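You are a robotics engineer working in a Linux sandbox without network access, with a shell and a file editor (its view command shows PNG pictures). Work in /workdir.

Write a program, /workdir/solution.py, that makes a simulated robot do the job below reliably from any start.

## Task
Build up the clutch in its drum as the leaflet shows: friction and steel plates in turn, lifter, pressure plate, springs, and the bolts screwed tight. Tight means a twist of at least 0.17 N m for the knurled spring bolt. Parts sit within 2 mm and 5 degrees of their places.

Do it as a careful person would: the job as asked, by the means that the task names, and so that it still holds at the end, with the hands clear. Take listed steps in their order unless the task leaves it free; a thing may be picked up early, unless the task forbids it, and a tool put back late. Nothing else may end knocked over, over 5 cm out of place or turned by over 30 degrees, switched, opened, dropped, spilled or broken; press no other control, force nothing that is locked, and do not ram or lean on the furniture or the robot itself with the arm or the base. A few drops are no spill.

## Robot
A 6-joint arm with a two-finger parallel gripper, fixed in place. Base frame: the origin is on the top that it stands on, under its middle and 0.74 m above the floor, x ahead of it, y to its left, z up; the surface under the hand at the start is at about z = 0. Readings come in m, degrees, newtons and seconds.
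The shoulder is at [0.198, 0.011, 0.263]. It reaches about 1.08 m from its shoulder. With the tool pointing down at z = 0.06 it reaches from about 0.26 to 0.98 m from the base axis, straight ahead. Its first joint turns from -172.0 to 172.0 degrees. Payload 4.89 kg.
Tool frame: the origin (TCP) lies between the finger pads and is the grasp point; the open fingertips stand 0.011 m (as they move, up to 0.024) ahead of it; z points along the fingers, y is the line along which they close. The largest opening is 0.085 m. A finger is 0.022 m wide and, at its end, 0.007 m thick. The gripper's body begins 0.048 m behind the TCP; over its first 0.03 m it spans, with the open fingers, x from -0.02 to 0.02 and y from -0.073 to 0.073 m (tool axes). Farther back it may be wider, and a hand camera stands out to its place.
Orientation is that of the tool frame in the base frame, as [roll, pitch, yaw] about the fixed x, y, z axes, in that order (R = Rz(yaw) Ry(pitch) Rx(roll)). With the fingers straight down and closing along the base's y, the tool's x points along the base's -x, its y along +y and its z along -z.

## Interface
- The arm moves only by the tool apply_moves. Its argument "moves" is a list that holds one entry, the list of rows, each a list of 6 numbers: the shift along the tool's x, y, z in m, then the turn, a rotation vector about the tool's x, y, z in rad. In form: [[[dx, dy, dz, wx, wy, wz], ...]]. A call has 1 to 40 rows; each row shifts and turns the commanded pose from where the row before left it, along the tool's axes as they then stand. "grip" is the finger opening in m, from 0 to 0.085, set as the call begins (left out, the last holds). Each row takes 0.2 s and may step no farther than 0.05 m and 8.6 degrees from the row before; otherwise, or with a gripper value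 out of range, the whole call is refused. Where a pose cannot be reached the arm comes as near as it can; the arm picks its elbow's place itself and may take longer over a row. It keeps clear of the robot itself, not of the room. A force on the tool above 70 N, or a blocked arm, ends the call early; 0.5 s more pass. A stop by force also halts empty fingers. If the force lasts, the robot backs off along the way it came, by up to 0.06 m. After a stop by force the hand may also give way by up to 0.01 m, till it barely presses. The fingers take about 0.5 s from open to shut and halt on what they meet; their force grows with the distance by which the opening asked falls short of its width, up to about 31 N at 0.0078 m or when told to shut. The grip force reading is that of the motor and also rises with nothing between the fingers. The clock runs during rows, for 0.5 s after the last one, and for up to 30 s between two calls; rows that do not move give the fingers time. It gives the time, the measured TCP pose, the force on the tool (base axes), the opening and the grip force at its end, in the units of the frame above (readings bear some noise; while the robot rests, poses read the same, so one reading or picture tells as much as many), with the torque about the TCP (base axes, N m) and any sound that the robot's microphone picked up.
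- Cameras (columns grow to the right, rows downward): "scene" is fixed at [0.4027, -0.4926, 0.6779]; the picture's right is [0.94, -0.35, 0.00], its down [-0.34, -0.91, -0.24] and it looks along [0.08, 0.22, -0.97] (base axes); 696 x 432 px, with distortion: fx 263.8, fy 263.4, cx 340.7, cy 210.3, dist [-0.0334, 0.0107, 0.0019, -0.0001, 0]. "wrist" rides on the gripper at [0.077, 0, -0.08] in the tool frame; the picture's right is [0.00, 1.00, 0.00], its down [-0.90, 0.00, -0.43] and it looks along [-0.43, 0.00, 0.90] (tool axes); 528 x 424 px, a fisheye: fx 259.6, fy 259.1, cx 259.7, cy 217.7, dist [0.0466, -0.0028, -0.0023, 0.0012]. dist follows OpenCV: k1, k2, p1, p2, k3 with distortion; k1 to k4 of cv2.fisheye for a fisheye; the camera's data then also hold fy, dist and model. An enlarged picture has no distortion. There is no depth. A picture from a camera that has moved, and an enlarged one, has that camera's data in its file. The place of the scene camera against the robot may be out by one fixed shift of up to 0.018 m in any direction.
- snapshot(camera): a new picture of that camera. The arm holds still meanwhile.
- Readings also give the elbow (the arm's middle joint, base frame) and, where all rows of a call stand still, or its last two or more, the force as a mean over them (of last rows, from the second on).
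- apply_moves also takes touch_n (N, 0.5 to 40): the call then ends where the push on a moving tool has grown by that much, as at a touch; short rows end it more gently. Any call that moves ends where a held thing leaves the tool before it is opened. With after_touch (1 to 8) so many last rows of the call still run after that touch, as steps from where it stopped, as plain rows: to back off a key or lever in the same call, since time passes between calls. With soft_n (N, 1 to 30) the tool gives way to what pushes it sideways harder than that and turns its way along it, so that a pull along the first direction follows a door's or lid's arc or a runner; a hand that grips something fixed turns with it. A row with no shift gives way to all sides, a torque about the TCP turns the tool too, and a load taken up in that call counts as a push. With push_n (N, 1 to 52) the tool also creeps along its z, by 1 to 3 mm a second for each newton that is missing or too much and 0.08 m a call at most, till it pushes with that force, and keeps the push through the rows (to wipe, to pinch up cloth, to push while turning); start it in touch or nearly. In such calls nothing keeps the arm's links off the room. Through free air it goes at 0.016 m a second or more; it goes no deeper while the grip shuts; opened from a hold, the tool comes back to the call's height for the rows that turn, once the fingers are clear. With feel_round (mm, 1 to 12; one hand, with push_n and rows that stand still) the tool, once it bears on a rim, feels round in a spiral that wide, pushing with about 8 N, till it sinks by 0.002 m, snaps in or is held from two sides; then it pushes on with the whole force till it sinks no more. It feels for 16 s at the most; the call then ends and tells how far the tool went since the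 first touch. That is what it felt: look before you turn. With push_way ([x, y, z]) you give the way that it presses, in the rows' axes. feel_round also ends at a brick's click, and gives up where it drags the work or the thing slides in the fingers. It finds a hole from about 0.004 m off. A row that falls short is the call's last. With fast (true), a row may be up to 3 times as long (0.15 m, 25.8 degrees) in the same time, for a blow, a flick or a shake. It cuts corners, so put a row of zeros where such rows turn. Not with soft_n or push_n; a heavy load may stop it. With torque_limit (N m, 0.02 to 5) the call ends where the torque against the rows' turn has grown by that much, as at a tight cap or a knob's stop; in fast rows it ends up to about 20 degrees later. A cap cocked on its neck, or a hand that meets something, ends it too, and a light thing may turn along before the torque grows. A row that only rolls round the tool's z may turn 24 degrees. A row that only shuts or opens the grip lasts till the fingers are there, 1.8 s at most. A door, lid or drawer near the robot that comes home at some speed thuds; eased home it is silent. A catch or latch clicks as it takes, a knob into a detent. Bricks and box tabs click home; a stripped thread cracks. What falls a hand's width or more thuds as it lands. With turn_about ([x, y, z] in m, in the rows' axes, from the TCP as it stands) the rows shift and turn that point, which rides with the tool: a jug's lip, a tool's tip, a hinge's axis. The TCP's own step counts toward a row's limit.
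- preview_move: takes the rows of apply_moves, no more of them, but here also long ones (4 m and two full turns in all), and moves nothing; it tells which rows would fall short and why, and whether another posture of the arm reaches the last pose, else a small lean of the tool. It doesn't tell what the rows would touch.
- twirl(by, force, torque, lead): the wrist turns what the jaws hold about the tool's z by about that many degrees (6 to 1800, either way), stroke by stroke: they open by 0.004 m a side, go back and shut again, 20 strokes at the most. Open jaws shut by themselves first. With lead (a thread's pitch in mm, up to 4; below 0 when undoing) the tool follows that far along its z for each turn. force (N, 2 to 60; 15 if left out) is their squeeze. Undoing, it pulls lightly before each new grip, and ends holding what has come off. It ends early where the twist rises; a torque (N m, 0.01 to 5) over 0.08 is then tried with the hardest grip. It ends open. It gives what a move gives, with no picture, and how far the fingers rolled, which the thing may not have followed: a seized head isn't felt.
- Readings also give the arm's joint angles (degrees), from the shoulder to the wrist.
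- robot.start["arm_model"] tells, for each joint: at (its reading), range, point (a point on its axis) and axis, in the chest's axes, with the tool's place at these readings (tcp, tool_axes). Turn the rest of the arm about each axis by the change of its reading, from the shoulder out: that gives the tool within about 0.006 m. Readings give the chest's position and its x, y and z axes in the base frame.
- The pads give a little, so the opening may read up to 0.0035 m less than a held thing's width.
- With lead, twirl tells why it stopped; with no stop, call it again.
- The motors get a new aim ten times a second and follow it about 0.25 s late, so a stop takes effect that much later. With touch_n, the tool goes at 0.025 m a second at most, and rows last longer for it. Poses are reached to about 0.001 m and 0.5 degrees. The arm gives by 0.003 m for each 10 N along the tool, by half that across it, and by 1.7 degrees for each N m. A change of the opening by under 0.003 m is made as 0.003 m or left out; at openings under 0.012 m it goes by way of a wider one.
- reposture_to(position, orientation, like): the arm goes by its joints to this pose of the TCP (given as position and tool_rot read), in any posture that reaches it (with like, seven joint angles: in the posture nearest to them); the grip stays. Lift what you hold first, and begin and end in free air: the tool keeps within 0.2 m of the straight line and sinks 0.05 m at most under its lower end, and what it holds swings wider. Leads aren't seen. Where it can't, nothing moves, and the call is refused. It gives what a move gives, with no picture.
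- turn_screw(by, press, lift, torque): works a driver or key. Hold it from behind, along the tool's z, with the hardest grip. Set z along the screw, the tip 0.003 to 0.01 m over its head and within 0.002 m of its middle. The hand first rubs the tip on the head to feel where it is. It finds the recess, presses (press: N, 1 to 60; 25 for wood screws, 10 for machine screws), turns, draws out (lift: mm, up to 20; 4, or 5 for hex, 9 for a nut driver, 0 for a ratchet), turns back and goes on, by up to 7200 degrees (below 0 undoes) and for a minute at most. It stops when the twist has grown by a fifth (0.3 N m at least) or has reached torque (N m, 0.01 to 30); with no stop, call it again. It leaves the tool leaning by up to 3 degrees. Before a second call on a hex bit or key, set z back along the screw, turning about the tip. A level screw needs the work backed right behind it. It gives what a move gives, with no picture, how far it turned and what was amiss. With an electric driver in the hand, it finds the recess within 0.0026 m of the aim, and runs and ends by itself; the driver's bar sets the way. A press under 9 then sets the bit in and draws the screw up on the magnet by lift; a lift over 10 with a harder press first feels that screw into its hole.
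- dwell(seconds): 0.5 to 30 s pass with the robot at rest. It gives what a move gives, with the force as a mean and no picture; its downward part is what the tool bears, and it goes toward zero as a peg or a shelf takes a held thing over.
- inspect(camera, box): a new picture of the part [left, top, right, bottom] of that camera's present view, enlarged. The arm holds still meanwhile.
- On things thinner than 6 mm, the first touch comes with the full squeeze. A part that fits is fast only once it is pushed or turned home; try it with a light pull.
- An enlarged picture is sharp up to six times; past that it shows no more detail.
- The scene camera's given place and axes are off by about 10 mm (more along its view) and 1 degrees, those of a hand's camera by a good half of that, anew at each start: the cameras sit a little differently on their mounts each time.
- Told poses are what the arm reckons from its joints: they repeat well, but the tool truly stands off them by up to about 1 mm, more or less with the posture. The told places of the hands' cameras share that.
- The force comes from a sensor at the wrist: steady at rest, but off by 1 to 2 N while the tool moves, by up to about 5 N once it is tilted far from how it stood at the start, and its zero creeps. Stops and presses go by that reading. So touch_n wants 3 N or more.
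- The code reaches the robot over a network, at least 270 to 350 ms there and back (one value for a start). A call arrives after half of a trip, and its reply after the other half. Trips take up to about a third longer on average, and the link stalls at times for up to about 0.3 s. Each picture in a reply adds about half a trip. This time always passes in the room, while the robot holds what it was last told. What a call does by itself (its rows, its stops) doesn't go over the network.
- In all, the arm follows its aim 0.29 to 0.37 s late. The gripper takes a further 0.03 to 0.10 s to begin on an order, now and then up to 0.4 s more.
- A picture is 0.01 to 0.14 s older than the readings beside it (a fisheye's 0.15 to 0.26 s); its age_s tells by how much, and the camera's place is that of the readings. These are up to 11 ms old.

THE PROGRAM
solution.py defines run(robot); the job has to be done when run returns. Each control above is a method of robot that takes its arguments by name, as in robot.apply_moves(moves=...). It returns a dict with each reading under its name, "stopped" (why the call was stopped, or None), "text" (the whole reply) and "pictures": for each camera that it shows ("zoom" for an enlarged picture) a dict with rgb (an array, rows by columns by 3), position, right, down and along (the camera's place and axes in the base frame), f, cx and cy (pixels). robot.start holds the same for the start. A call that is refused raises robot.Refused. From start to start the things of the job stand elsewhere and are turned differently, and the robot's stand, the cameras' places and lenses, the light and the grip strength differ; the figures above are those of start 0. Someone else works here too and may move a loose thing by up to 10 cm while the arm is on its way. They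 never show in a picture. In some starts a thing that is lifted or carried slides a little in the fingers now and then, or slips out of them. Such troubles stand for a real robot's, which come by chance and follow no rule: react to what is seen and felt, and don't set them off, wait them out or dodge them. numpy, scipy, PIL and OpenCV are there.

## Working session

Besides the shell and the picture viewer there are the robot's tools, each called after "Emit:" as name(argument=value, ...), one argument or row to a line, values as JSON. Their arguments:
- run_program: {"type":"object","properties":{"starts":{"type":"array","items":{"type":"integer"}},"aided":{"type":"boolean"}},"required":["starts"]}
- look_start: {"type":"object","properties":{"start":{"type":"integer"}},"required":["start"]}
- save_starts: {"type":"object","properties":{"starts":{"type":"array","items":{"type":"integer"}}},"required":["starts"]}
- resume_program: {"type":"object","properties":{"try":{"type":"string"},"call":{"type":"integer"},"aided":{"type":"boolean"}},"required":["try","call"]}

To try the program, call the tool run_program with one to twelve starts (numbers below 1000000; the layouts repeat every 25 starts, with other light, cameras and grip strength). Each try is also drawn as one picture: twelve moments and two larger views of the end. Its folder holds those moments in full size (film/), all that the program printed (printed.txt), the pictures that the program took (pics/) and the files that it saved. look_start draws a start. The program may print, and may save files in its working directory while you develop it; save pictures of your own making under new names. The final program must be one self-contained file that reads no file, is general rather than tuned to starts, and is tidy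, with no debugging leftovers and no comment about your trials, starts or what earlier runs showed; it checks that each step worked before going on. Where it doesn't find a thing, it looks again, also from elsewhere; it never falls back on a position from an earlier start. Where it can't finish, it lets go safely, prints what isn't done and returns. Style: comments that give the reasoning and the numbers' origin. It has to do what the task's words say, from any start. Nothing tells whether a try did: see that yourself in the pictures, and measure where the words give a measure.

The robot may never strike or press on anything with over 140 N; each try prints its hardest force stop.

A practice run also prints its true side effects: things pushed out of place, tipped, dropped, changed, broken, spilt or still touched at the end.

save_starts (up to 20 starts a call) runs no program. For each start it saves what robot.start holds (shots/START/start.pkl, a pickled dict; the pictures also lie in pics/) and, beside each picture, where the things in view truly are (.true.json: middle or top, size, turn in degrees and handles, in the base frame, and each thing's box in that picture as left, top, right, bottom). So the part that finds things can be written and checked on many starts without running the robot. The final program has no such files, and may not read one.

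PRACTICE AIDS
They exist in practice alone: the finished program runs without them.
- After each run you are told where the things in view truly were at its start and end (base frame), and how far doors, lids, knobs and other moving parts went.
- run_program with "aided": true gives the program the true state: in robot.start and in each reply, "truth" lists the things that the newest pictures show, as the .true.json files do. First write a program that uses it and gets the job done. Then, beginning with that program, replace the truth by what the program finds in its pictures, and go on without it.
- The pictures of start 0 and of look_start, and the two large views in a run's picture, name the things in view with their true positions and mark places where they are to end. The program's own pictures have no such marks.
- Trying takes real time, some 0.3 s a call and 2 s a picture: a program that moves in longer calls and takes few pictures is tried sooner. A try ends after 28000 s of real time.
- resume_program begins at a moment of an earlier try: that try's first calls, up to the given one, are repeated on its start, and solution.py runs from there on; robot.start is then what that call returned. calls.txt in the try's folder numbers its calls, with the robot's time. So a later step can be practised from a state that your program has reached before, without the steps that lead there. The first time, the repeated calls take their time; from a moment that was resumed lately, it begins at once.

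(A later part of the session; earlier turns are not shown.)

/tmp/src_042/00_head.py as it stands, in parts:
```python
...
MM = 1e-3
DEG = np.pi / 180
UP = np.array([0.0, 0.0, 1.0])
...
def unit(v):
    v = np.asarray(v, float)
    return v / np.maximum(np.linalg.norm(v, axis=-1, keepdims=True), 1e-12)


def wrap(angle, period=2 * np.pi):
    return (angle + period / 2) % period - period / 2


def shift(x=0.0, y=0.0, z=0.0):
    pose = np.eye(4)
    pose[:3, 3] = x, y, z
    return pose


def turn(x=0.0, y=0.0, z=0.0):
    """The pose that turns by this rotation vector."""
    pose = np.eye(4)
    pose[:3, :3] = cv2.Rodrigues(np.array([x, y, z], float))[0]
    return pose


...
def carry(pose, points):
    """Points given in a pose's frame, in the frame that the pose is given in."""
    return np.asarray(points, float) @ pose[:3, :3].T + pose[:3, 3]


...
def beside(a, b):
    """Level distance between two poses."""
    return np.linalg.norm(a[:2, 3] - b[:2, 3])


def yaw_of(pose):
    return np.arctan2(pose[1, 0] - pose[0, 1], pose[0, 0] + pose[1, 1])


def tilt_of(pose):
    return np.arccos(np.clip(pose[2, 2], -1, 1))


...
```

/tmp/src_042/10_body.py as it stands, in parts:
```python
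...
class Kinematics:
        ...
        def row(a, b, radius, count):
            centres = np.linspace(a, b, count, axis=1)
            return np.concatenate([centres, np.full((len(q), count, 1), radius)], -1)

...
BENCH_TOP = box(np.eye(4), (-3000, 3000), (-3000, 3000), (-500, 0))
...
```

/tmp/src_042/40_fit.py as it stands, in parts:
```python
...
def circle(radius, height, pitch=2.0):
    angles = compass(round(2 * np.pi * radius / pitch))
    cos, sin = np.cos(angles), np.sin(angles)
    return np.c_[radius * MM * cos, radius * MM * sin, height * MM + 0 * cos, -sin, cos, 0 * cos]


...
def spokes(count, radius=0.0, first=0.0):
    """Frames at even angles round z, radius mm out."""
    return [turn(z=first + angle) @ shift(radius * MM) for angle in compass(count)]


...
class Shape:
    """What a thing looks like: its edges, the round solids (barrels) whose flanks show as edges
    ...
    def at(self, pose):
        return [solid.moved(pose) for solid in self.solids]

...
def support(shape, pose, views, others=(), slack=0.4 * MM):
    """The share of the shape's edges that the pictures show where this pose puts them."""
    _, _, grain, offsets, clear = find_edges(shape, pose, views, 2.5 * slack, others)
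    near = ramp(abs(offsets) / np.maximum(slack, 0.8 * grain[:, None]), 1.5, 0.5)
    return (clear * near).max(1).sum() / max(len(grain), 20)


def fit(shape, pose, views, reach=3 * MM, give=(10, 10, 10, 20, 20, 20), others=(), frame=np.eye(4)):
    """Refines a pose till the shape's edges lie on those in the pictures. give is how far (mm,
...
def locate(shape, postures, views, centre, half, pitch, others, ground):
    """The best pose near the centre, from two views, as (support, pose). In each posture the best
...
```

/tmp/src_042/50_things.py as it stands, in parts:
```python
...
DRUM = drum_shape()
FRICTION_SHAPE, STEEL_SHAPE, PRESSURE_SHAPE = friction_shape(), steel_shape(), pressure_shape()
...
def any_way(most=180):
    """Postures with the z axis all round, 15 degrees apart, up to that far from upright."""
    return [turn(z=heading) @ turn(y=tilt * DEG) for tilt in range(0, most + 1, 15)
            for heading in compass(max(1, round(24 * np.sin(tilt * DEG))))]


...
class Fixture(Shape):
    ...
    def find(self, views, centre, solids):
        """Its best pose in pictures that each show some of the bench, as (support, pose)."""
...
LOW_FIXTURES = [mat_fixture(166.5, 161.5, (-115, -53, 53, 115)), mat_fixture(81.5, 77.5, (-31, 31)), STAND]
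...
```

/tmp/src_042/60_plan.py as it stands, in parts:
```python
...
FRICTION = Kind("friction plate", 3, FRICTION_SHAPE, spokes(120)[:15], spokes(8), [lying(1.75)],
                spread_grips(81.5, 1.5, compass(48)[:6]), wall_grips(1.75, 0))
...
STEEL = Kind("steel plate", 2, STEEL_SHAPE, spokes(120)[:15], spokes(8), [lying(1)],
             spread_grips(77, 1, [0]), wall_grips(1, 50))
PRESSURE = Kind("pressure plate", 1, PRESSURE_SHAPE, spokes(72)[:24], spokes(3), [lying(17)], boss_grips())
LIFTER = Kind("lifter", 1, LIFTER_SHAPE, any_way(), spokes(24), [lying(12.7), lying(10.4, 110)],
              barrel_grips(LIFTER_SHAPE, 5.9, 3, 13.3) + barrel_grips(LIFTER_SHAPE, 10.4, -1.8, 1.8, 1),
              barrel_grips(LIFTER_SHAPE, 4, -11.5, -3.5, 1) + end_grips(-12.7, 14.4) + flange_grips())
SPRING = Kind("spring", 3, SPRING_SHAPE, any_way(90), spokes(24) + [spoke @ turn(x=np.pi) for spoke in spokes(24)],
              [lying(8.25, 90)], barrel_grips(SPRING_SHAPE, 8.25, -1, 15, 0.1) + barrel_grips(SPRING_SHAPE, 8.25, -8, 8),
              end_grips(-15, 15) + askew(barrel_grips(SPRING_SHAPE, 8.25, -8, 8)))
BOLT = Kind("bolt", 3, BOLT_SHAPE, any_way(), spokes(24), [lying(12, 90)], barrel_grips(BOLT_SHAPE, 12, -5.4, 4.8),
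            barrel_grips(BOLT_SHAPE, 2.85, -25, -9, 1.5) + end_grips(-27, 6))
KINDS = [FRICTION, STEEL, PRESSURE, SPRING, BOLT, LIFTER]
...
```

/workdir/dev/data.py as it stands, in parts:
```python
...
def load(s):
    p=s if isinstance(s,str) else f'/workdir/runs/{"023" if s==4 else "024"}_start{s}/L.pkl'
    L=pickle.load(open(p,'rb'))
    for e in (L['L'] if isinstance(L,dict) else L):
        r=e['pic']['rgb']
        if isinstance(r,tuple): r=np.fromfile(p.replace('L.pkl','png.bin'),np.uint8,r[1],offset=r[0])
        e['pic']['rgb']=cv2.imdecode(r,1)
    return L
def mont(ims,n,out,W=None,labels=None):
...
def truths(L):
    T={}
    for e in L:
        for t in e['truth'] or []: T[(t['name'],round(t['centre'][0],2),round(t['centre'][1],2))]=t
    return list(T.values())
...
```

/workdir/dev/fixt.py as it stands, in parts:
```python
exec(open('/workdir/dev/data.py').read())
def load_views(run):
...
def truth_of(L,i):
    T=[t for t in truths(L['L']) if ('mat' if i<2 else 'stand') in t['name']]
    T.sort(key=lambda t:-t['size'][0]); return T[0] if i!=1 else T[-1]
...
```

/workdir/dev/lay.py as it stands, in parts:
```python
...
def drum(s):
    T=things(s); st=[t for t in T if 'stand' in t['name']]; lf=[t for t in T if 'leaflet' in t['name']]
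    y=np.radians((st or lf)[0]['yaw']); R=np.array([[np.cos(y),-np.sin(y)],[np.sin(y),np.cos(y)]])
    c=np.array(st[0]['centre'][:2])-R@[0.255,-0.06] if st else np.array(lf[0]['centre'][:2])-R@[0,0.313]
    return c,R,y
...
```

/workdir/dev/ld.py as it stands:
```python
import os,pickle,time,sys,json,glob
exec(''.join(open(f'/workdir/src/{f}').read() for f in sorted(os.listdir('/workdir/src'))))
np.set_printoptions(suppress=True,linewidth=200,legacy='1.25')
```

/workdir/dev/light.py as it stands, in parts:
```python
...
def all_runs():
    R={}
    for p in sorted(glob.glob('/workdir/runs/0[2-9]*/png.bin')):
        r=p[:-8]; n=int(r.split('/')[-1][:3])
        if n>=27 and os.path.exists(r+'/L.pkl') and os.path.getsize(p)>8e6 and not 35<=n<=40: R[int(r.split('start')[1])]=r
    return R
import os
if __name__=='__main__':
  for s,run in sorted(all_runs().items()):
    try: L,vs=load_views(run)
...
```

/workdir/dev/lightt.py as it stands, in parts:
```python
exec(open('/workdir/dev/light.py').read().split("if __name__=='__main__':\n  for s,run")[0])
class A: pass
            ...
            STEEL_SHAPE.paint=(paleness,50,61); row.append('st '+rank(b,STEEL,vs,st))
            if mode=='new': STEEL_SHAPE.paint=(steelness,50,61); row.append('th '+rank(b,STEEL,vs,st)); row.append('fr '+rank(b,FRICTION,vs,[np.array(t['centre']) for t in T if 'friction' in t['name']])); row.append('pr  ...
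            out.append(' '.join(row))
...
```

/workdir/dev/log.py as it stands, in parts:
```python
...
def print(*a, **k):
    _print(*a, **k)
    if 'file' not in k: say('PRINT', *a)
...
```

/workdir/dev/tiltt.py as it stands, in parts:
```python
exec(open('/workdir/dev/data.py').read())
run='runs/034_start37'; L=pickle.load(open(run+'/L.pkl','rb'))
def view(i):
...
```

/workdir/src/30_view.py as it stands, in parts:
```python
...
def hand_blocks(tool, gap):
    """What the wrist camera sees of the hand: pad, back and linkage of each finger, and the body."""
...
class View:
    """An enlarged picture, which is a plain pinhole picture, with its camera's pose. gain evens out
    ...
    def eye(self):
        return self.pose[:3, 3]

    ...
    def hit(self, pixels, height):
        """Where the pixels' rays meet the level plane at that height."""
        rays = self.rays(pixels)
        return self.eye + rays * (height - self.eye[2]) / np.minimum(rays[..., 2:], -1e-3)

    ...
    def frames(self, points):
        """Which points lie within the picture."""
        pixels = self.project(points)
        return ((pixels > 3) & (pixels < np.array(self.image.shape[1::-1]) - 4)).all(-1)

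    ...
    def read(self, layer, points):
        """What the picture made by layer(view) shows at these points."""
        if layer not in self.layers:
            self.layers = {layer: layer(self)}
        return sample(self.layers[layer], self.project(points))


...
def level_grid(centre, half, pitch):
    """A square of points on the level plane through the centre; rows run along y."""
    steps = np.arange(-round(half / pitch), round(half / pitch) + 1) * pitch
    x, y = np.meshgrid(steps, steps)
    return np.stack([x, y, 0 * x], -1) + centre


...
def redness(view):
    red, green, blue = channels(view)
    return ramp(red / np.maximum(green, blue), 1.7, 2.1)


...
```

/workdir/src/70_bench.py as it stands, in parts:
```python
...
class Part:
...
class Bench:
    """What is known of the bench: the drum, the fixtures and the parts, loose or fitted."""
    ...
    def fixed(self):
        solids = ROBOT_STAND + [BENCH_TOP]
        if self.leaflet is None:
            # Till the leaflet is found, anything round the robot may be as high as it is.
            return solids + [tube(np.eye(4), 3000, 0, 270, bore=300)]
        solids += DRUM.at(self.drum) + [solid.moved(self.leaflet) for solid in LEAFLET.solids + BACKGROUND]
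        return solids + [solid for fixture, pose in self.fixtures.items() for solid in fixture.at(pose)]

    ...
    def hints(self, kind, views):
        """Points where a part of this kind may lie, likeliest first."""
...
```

View /tmp/a.png

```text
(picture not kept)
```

```bash
cd /workdir && cat > dev/regress.py <<'E'
exec(open('/workdir/dev/light.py').read().split("if __name__=='__main__':\n  for s,run")[0])
class A: pass
def rank(b,kind,vs,T):
    seen,miss=[],0; left=list(T)
    for p in b.hints(kind,vs):
        if not left: break
        if all(np.linalg.norm((p-o)[:2])>kind.size for o in seen+[q.centre for q in b.loose if q.kind.small==kind.small]):
            seen.append(p); hit=[t for t in left if np.linalg.norm((p-t)[:2])<(0.04 if not kind.small else 0.025)]
            if hit: left=[t for t in left if t is not hit[0]]; seen.append(hit[0])
            else: miss+=1
    return f'{miss}'+('!'*len(left))
for s,run in sorted(all_runs().items(),reverse=True):
    L,vs=load_views(run)
    if not vs: continue
    T=truths(L['L'][:24]); arm=A(); arm.kin=A(); arm.kin.foot=np.zeros(3)
    b=Bench(arm,None); b.drum,b.leaflet=L['drum'],L['leaflet']; row=[]
    for i,f in enumerate(LOW_FIXTURES):
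        t=truth_of(L,i); tp=shift(*t['centre'][:2])@turn(z=t['yaw']*DEG)
        sh,pose=f.find(vs,b.drum[:3,3],b.fixed()); b.fixtures[f]=pose
        row.append('%.2f %dmm %d°'%(sh,beside(pose,tp)/MM,wrap(yaw_of(pose)-yaw_of(tp),np.pi)/DEG))
    parts=next(e['parts'] for e in L['L'] if 'take' in e.get('by',[]))
    for kind,key in ((FRICTION,'friction'),(STEEL,'steel'),(PRESSURE,'pressure'),(SPRING,'spring'),(LIFTER,'lifter')):
        row.append(key[:2]+' '+rank(b,kind,vs,[np.array(t['centre']) for t in T if key in t['name']]))
        b.loose+=[Part(k,p) for n,p,_ in parts for k in KINDS if k.name==n and (k is kind or kind is SPRING and k is BOLT)]
    print(s,' | '.join(row),flush=True)
E
(OMP_NUM_THREADS=1 python dev/regress.py > /tmp/reg.txt 2>&1 &)
for s in 34 46 49 48; do echo == $s; grep -v "   \. " runs/041_start$s/log.txt | grep -A14 "INJECT drop pressure" | cut -c1-150; grep -c "examine \[pressure" runs/041_start$s/log.txt; done
cat > dev/lean.py <<'E'
exec(open('/workdir/dev/data.py').read())
CASES={}
for run in ['041_start34','041_start46','041_start49','041_start48','034_start37']:
    L=pickle.load(open(f'/workdir/runs/{run}/L.pkl','rb'))
    t=[t for e in L['L'][100:] for t in e['truth'] if 'pressure' in t['name']][-1]
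    pairs=[i for i,e in enumerate(L['L'][:-1]) if i>80 and 'examine' in e.get('by',[]) and 'target' in L['L'][i+1] and np.allclose(e['target'],L['L'][i+1]['target']) and e['radius']>0.09 and np.linalg.norm(e['target'][:2]-t['centre'][:2])<0.1 and any('pressure' in u['name'] and np.linalg.norm(np.subtract(u['centre'],t['centre']))<0.003 for u in e['truth'])]
    CASES[run]=(L,t,pairs)
def view(run,i):
    e=CASES[run][0]['L'][i]; r=e['pic']['rgb']; p=dict(e['pic'],rgb=cv2.imdecode(np.fromfile(f'/workdir/runs/{run}/png.bin',np.uint8,r[1],offset=r[0]),1))
    return View(p,e['fix'],hand_blocks(e['tool'],e['gap']),e['target'])
if __name__=='__main__':
    ims=[]
    for run,(L,t,pairs) in CASES.items():
        print(run,t['centre'],t['tilt'],t['yaw'],pairs[:8],len(pairs),[(L['L'][i]['target']/MM).round() for i in pairs[:4]])
        ims+=[view(run,i+j).rgb for i in (pairs*3)[:3] for j in (0,1)]
    mont(ims,6,'/tmp/a.png',W=260)
E
OMP_NUM_THREADS=1 python dev/lean.py
```

```text
== 34
908 c387 p109 INJECT drop pressure plate
913 c389 p109 ! put Slipped injected 
913 c389 p109 PRINT Setback: injected.
913 c389 p109 > find_again pressure plate [558.2 276.9  63. ]
929 c397 p113   examine [pressure plate] [558.2 276.9  63. ] -> None
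938 c401 p115 > gather [View,View]
938 c401 p115 > search [pressure plate]
984 c419 p124 > gather [9]
1002 c427 p128   examine [pressure plate] [587.3 264.2  78. ] -> None
1055 c447 p138 > gather [10]
1064 c451 p140   examine [pressure plate] [470.  330.8  15. ] -> None
1084 c459 p144   examine [pressure plate] [581.4 261.2  78. ] -> None
1104 c467 p148   examine [pressure plate] [516.5 281.9  78. ] -> None
1165 c489 p159 > gather [11]
1174 c493 p161   examine [pressure plate] [578.4 264.2  78. ] -> None
49
== 46
788 c324 p97 INJECT drop pressure plate
794 c326 p97 ! put Slipped injected 
794 c326 p97 PRINT Setback: injected.
794 c326 p97 > find_again pressure plate [464.3 228.2  16. ]
810 c334 p101   examine [pressure plate] [464.3 228.2  16. ] -> None
823 c340 p104 > gather [View,View,View]
823 c340 p104 > search [pressure plate]
884 c360 p114 > gather [10]
947 c382 p125 > gather [11]
1008 c404 p136 > gather [11]
1028 c412 p140   examine [pressure plate] [470.8 259.7  78. ] -> None
1037 c416 p142   examine [pressure plate] [531.8 139.3  15.1] -> None
1047 c420 p144   examine [pressure plate] [450.2 145.9  15.1] -> None
1105 c440 p154 > gather [10]
1105 c440 p154 > search [pressure plate]
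42
== 49
839 c333 p98 INJECT drop pressure plate
844 c335 p98 ! put Slipped injected 
844 c335 p98 PRINT Setback: injected.
844 c335 p98 > find_again pressure plate [188.7 513.4  16. ]
864 c343 p102   examine [pressure plate] [188.7 513.4  16. ] -> None
874 c347 p104 > gather [View,View]
883 c351 p106   examine [pressure plate] [199.5 503.9  15.1] -> None
883 c351 p106 > search [pressure plate]
931 c369 p115 > gather [9]
939 c373 p117   examine [pressure plate] [230.1 505.8  77.9] -> None
986 c391 p126 > gather [9]
1027 c407 p134 > gather [8]
1036 c411 p136   examine [pressure plate] [224.2 511.7  77.9] -> None
1091 c429 p145 > gather [9]
1099 c433 p147   examine [pressure plate] [224.2 499.9  77.9] -> None
33
== 48
2432 c913 p362 INJECT drop pressure plate
2437 c915 p362 ! put Slipped injected 
2437 c915 p362 PRINT Setback: injected.
2437 c915 p362 > find_again pressure plate [ 619.6 -293.4   16. ]
2456 c923 p366   examine [pressure plate] [ 619.6 -293.4   16. ] -> None
2466 c927 p368 > gather [View,View]
2474 c931 p370   examine [pressure plate] [ 599.1 -274.    15.1] -> None
2474 c931 p370 > search [pressure plate]
2551 c957 p383 > gather [13]
2568 c965 p387   examine [pressure plate] [ 576.3 -290.    77.9] -> None
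2638 c989 p399 > gather [12]
2647 c993 p401   examine [pressure plate] [ 591.  -287.    77.9] -> None
2704 c1013 p411 > gather [10]
2723 c1021 p415   examine [pressure plate] [ 573.3 -287.    77.9] -> None
2773 c1041 p425 > gather [10]
23
041_start34 [0.54, 0.274, 0.066] 63 -132.0 [110, 112, 125, 127, 139, 141, 143, 145] 70 [array([558., 277.,  63.]), array([568., 272.,  89.]), array([587., 264.,  78.]), array([570., 270.,  76.])]
041_start46 [0.478, 0.224, 0.058] 71 147.0 [98, 100, 137, 139, 143, 176, 189, 193] 44 [array([464., 228.,  16.]), array([479., 224.,  57.]), array([471., 260.,  78.]), array([467., 257.,  59.])]
041_start49 [0.181, 0.509, 0.054] 60 113.0 [99, 101, 105, 116, 135, 146, 157, 176] 37 [array([189., 513.,  16.]), array([209., 500.,  15.]), array([200., 504.,  15.]), array([230., 506.,  78.])]
041_start48 [0.617, -0.268, 0.06] 54 9.0 [363, 365, 369, 384, 386, 400, 412, 414] 31 [array([ 620., -293.,   16.]), array([ 590., -285.,   12.]), array([ 599., -274.,   15.]), array([ 576., -290.,   78.])]
034_start37 [0.737, -0.31, 0.032] 23 -173.0 [91, 94, 96, 110, 112, 126, 128, 142] 84 [array([ 699., -274.,   16.]), array([ 736., -311.,   15.]), array([ 739., -311.,   33.]), array([ 742., -308.,   15.])]
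```

View /tmp/a.png

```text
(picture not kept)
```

```bash
cd /workdir && cat /tmp/reg.txt; cat > /tmp/lean2.py <<'E'
exec(open('/workdir/dev/lean.py').read().split("if __name__")[0])
kind=PRESSURE; pitch=1.1*MM
for run,(L,t,pairs) in CASES.items():
    screens=DRUM.at(L['drum'])[1:]
    for i in pairs[:5]:
        views=[view(run,i),view(run,i+1)]; point=views[0].target; t0=time.time()
        def seek(postures,centre,half,pitch=pitch): return locate(kind.shape,postures,views,centre,half,pitch,screens,[BENCH_TOP])
        a=seek(any_way(90),point,0.06,2*MM)
        b=seek(any_way(90),a[1][:3,3],0.015,2*MM)
        c=seek([shift(*-b[1][:3,3])@b[1]@p for p in kind.postures],b[1][:3,3],0.008)
        print(run,i,[(round(s,2),round(np.linalg.norm(p[:3,3]-t['centre'])/MM),round(tilt_of(p)/DEG-t['tilt'])) for s,p in (a,b,c)],round(time.time()-t0,1),flush=True)
E
OMP_NUM_THREADS=1 python /tmp/lean2.py
```

```text
101 0.61 0mm 0° | 0.73 0mm 0° | 0.81 0mm 0° | fr 0 | st 0 | pr 0 | sp 0 | li 0
85 0.64 1mm 0° | 0.67 1mm 0° | 0.79 0mm 0° | fr 0 | st 0 | pr 0 | sp 0 | li 0
74 0.59 0mm 0° | 0.71 0mm 0° | 0.82 0mm 0° | fr 0 | st 0 | pr 0 | sp 0 | li 0
73 0.66 0mm 0° | 0.71 1mm 0° | 0.81 0mm 0° | fr 0 | st 0 | pr 0 | sp 0 | li 0
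72 0.62 2mm 0° | 0.69 1mm 0° | 0.77 1mm 0° | fr 0 | st 0 | pr 0 | sp 0 | li 0
71 0.60 1mm 0° | 0.63 0mm 0° | 0.73 0mm 0° | fr 0 | st 0 | pr 0 | sp 0 | li 0
70 0.62 0mm 0° | 0.64 0mm 0° | 0.74 0mm 0° | fr 0 | st 0 | pr 0 | sp 0 | li 0
69 0.57 0mm 0° | 0.60 1mm 0° | 0.69 0mm 0° | fr 0 | st 0 | pr 0 | sp 0 | li 0
68 0.61 0mm 0° | 0.39 647mm 89° | 0.82 0mm 0° | fr 0 | st 0 | pr 0 | sp 1 | li 0
041_start34 110 [(0.3, 10, 11), (0.31, 10, -2), (0.42, 4, 1)] 2.2
041_start34 112 [(0.32, 43, 24), (0.33, 46, 23), (0.36, 41, 25)] 1.9
041_start34 125 [(0.3, 44, -15), (0.36, 32, 29), (0.42, 37, 29)] 2.0
041_start34 127 [(0.31, 21, 27), (0.35, 37, 14), (0.36, 42, 13)] 2.1
041_start34 139 [(0.28, 52, 31), (0.32, 36, 11), (0.33, 37, 9)] 2.0
041_start46 98 [(0.47, 1, 1), (0.31, 9, 5), (0.52, 1, 0)] 2.3
041_start46 100 [(0.4, 44, 17), (0.39, 33, 4), (0.39, 35, 5)] 2.0
041_start46 137 [(0.27, 52, -46), (0.35, 35, 8), (0, 35, -71)] 1.7
041_start46 139 [(0.3, 39, 19), (0.27, 52, 20), (0.21, 57, 19)] 2.0
041_start46 143 [(0.2, 47, -66), (0.19, 56, -14), (0.2, 57, -13)] 2.1
041_start49 99 [(0.57, 1, 0), (0.57, 1, 0), (0.78, 1, 0)] 2.3
041_start49 101 [(0.27, 29, -31), (0.34, 33, -45), (0.36, 34, -46)] 2.1
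041_start49 105 [(0.54, 2, 0), (0.56, 2, 0), (0.75, 1, 0)] 2.5
041_start49 116 [(0.22, 27, 30), (0.25, 38, 29), (0.25, 43, 28)] 1.9
041_start49 135 [(0.33, 51, 26), (0.41, 39, 28), (0.46, 40, 27)] 1.9
041_start48 363 [(0.25, 29, 35), (0.29, 29, 12), (0.32, 37, 13)] 2.3
041_start48 365 [(0.41, 2, 0), (0.38, 8, 18), (0.44, 8, 19)] 2.5
041_start48 369 [(0.28, 40, -42), (0.3, 31, -24), (0.31, 20, -24)] 2.6
041_start48 384 [(0.26, 23, 6), (0.3, 6, 4), (0.62, 1, 0)] 2.2
041_start48 386 [(0.3, 30, 5), (0.3, 35, 21), (0.32, 36, 22)] 2.1
034_start37 91 [(0.32, 4, 5), (0.51, 1, -1), (0.67, 1, -1)] 2.3
034_start37 94 [(0.51, 1, -1), (0.52, 1, -1), (0.73, 1, 0)] 2.3
034_start37 96 [(0.51, 1, 0), (0.51, 0, 0), (0.72, 0, 0)] 2.3
034_start37 110 [(0.53, 1, 0), (0.55, 1, 1), (0.7, 1, 0)] 2.3
034_start37 112 [(0.52, 1, 0), (0.53, 1, 1), (0.68, 1, 0)] 2.3
```

```bash
cd /workdir && cat > /tmp/lean2.py <<'E'
exec(open('/workdir/dev/lean.py').read().split("if __name__")[0])
PRESSURE_RIM = Shape(PRESSURE_SHAPE.solids, [circle(61.2, -0.4, 4), circle(61, -6.8, 4), circle(11.1, 16.2, 2)], tone=redness, ribbed=(-8, 1))
def sight_leaning(views, near, others):
    cube = (level_grid(near, 0.12, 5 * MM)[:, :, None] + np.arange(-0.12, 0.12, 5 * MM)[:, None] * UP).reshape(49, -1, 3)
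    red = np.prod([view.read(redness, cube) * view.frames(cube) for view in views], 0).ravel()
    middle = np.average(cube.reshape(-1, 3), 0, red + 1e-9)
    inner, outer = (circle(radius, -3, 8)[:, :3] for radius in (54, 70))
    guesses = sorted((shift(*middle) @ way for way in any_way(90)), key=lambda pose: sum(
        view.read(redness, carry(pose, outer)).mean() - view.read(redness, carry(pose, inner)).mean() for view in views))
    rims = [fit(PRESSURE_RIM, guess, views, 10 * MM, others=others) for guess in guesses[:6]]
    rim = max(rims, key=lambda pose: support(PRESSURE_RIM, pose, views, others, MM))
    pose = max((rim @ spin for spin in spokes(72)[:24]), key=lambda pose: support(PRESSURE_SHAPE, pose, views, others, MM))
    pose = fit(PRESSURE_SHAPE, pose, views, others=others)
    print('   ',round(support(PRESSURE_RIM, rim, views, others, MM),2),round(support(PRESSURE_RIM, pose, views, others, MM),2),round(support(PRESSURE_SHAPE, pose, views, others, 0.7*MM),2),end=' ')
    return support(PRESSURE_SHAPE, pose, views, others), pose
for run,(L,t,pairs) in CASES.items():
    screens=DRUM.at(L['drum'])[1:]
    for i in pairs[:8]:
        views=[view(run,i),view(run,i+1)]; point=views[0].target; t0=time.time()
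        s,p=sight_leaning(views,point,screens)
        print(run,i,(round(s,2),round(np.linalg.norm(p[:3,3]-t['centre'])/MM),round(tilt_of(p)/DEG-t['tilt'])),round(wrap(np.arctan2(p[2,1],p[2,0]),120*DEG)/DEG),round(time.time()-t0,1),flush=True)
E
OMP_NUM_THREADS=1 python /tmp/lean2.py; tail -n +10 /tmp/reg.txt; OMP_NUM_THREADS=1 python dev/fixt.py runs/031_start68
```

```text
    0.69 0.9 0.75 041_start34 110 (0.58, 1, 0) 46 0.6
    0.91 0.91 0.73 041_start34 112 (0.54, 1, 0) 46 0.6
    0.88 0.87 0.68 041_start34 125 (0.52, 1, 0) 45 0.6
    0.9 0.88 0.71 041_start34 127 (0.52, 1, 0) 46 0.6
    0.85 0.86 0.86 041_start34 139 (0.75, 7, 54) -59 0.4
    0.9 0.89 0.7 041_start34 141 (0.53, 1, 0) 46 0.6
    0.9 0.9 0.69 041_start34 143 (0.51, 1, 0) 44 0.5
    0.99 0.98 0.79 041_start34 145 (0.61, 1, 0) 47 0.5
    0.26 0.25 0.32 041_start46 98 (0.24, 51, 10) -25 0.5
    0.92 0.88 0.8 041_start46 100 (0.69, 2, 0) 15 0.5
    0.89 0.86 0.78 041_start46 137 (0.65, 1, 0) 15 0.5
    0.89 0.9 0.79 041_start46 139 (0.67, 2, 0) 15 0.5
    0.71 0.97 0.91 041_start46 143 (0.83, 6, 39) 16 0.4
    0.41 0.42 0.33 041_start46 176 (0.25, 89, -36) 5 0.4
    0.87 0.85 0.77 041_start46 189 (0.64, 1, 0) 15 0.5
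    0.99 0.99 0.88 041_start46 193 (0.76, 1, 0) 15 0.5
    0.47 0.41 0.42 041_start49 99 (0.33, 74, -23) -34 0.4
    0.82 0.83 0.87 041_start49 101 (0.77, 2, 0) 15 0.5
    0.32 0.09 0.34 041_start49 105 (0.27, 87, -13) 30 0.4
    0.92 0.91 0.77 041_start49 116 (0.63, 2, 0) 15 0.5
    0.68 0.67 0.65 041_start49 135 (0.51, 3, -1) 16 0.5
    0.67 0.67 0.65 041_start49 146 (0.49, 2, 0) 16 0.5
    0.91 0.9 0.77 041_start49 157 (0.63, 2, 0) 15 0.5
    0.68 0.66 0.66 041_start49 176 (0.51, 2, 0) 17 0.5
    0.43 0.36 0.36 041_start48 363 (0.29, 85, -3) -14 0.4
    0.34 0.14 0.42 041_start48 365 (0.33, 50, -50) 2 0.4
    0.22 0.23 0.37 041_start48 369 (0.3, 79, -18) -2 0.4
    0.98 0.98 0.82 041_start48 384 (0.69, 1, -1) -19 0.6
    0.98 0.97 0.81 041_start48 386 (0.68, 1, 0) -19 0.6
    0.98 0.98 0.83 041_start48 400 (0.7, 1, -1) -19 0.6
    0.75 0.73 0.73 041_start48 412 (0.61, 0, -1) -21 0.5
    0.74 0.72 0.71 041_start48 414 (0.61, 1, -1) -21 0.5
    0.23 0.2 0.27 034_start37 91 (0.19, 38, -2) 35 0.5
    0.19 0.09 0.24 034_start37 94 (0.18, 58, 23) -52 0.5
    0.22 0.13 0.24 034_start37 96 (0.19, 55, 25) 26 0.5
    0.27 0.25 0.31 034_start37 110 (0.24, 48, 17) -20 0.5
    0.9 0.92 0.86 034_start37 112 (0.68, 1, 0) 18 0.5
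    0.22 0.16 0.23 034_start37 126 (0.18, 70, 38) 1 0.5
    0.21 0.13 0.23 034_start37 128 (0.19, 57, 20) -28 0.5
    0.29 0.26 0.29 034_start37 142 (0.21, 46, 14) -20 0.5
67 0.55 1mm 0° | 0.63 0mm 0° | 0.71 0mm 0° | fr 0 | st 0 | pr 0 | sp 1 | li 0
66 0.65 1mm 0° | 0.68 0mm 0° | 0.74 0mm 0° | fr 0 | st 0 | pr 0 | sp 0 | li 0
runs/031_start68 0 0.61 [-0. -0.] 0 other way 0.31 [(0.242, 2, 1), (0.093, 1047, -33)]
runs/031_start68 1 0.39 [-406. -504.] 90 other way 0.49 [(0.534, 643, -2), (0.293, 3, -2)]
runs/031_start68 2 0.82 [-0.  0.] 0 other way 0.25 [(0.433, 0, -3), (0.117, 421, 33)]
```

```bash
cd /workdir; tail -n +12 /tmp/reg.txt; python - <<'E'
s=open('/tmp/lean2.py').read()
a=s.index('    cube ='); b=s.index('    inner, outer')
s=s[:a]+'''    rays = []
    for view in views:
        patches, count = ndimage.label(redness(view) > 0.5)
        largest = patches == np.bincount(patches.ravel(), minlength=2)[1:].argmax() + 1
        rays.append(unit(view.rays(np.argwhere(largest)[:, ::-1]).sum(0)))
    rays=np.array(rays); eyes = np.array([view.eye for view in views])
    off_ray = np.eye(3) - rays[:, :, None] * rays[:, None]
    middle = np.linalg.lstsq(np.vstack(off_ray), (off_ray @ eyes[..., None]).ravel(), rcond=None)[0]
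'''+s[b:]
s=s.replace("key=lambda pose: support(PRESSURE_RIM, pose, views, others, MM))","key=lambda pose: support(PRESSURE_RIM, pose, views, others, MM) * (pose[2, 2] > 0))")
open('/tmp/lean2.py','w').write(s)
E
OMP_NUM_THREADS=1 python /tmp/lean2.py
```

```text
64 0.55 0mm 0° | 0.60 1mm 0° | 0.60 0mm 0° | fr 0 | st 0 | pr 0 | sp 0 | li 0
63 0.67 1mm 0° | 0.71 1mm 0° | 0.79 0mm 0° | fr 0 | st 0 | pr 0 | sp 0 | li 0
62 0.63 1mm 0° | 0.65 0mm 0° | 0.65 0mm 0° | fr 0 | st 0 | pr 0 | sp 0 | li 0
61 0.61 1mm 0° | 0.74 2mm 0° | 0.83 1mm 0° | fr 0 | st 0 | pr 0 | sp 0 | li 0
59 0.59 0mm 0° | 0.64 1mm 0° | 0.70 0mm 0° | fr 0 | st 0 | pr 0 | sp 0 | li 0
58 0.47 1mm 0° | 0.62 4mm 0° | 0.47 0mm 0° | fr 0 | st 0 | pr 0 | sp 0 | li 0
56 0.58 2mm 0° | 0.65 0mm 0° | 0.76 1mm 0° | fr 0 | st 0 | pr 0 | sp 0 | li 0
    0.91 0.9 0.75 041_start34 110 (0.58, 1, 0) 46 0.6
    0.91 0.91 0.73 041_start34 112 (0.54, 1, 0) 46 0.6
    0.88 0.87 0.68 041_start34 125 (0.52, 1, 0) 46 0.5
    0.9 0.88 0.71 041_start34 127 (0.53, 1, 0) 46 0.6
    0.97 0.93 0.81 041_start34 139 (0.65, 1, 0) 46 0.5
    0.9 0.89 0.7 041_start34 141 (0.54, 1, 0) 46 0.6
    0.91 0.9 0.69 041_start34 143 (0.51, 1, 0) 44 0.6
    0.99 0.98 0.79 041_start34 145 (0.61, 1, 0) 47 0.6
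    0.91 0.88 0.8 041_start46 98 (0.67, 1, 0) 15 0.6
    0.92 0.88 0.8 041_start46 100 (0.69, 2, 0) 15 0.6
    0.89 0.86 0.78 041_start46 137 (0.65, 1, 0) 15 0.5
    0.89 0.9 0.79 041_start46 139 (0.67, 2, 0) 15 0.6
    1.0 0.99 0.87 041_start46 143 (0.74, 2, 0) 15 0.5
    1.0 0.99 0.89 041_start46 176 (0.77, 1, 0) 15 0.7
    0.88 0.84 0.77 041_start46 189 (0.64, 1, 0) 15 0.5
    1.0 0.99 0.87 041_start46 193 (0.76, 1, 0) 15 0.5
    0.41 0.98 0.89 041_start49 99 (0.78, 1, 0) 15 0.6
    0.82 0.83 0.87 041_start49 101 (0.77, 2, 0) 15 0.5
    0.97 0.96 0.89 041_start49 105 (0.75, 1, 0) 14 0.6
    0.92 0.91 0.78 041_start49 116 (0.64, 2, 0) 15 0.6
    0.68 0.67 0.65 041_start49 135 (0.51, 3, -1) 16 0.5
    0.66 0.67 0.65 041_start49 146 (0.48, 2, 0) 16 0.4
    0.91 0.9 0.77 041_start49 157 (0.63, 2, 0) 15 0.5
    0.68 0.66 0.66 041_start49 176 (0.51, 2, 0) 17 0.4
    0.99 0.99 0.88 041_start48 363 (0.76, 1, 0) -19 0.6
    0.96 0.97 0.88 041_start48 365 (0.76, 1, -1) -19 0.6
    0.96 0.97 0.9 041_start48 369 (0.8, 1, 0) -19 0.6
    0.98 0.98 0.82 041_start48 384 (0.68, 1, -1) -19 0.6
    0.98 0.97 0.82 041_start48 386 (0.68, 1, 0) -19 0.6
    0.98 0.98 0.83 041_start48 400 (0.7, 1, -1) -19 0.6
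    0.8 0.73 0.73 041_start48 412 (0.61, 0, -1) -21 0.5
    0.76 0.72 0.71 041_start48 414 (0.61, 1, -1) -21 0.5
    0.98 0.91 0.8 034_start37 91 (0.66, 1, -1) 18 0.5
    0.99 0.88 0.85 034_start37 94 (0.73, 1, 0) 18 0.5
    0.98 0.85 0.85 034_start37 96 (0.71, 0, 0) 18 0.5
    0.55 0.91 0.86 034_start37 110 (0.7, 1, 0) 19 0.5
    0.94 0.92 0.87 034_start37 112 (0.68, 1, 0) 18 0.5
    0.99 0.93 0.84 034_start37 126 (0.69, 1, -1) 18 0.5
    0.98 0.88 0.85 034_start37 128 (0.71, 0, 0) 18 0.5
    0.95 0.94 0.86 034_start37 142 (0.7, 1, 0) 18 0.5
```

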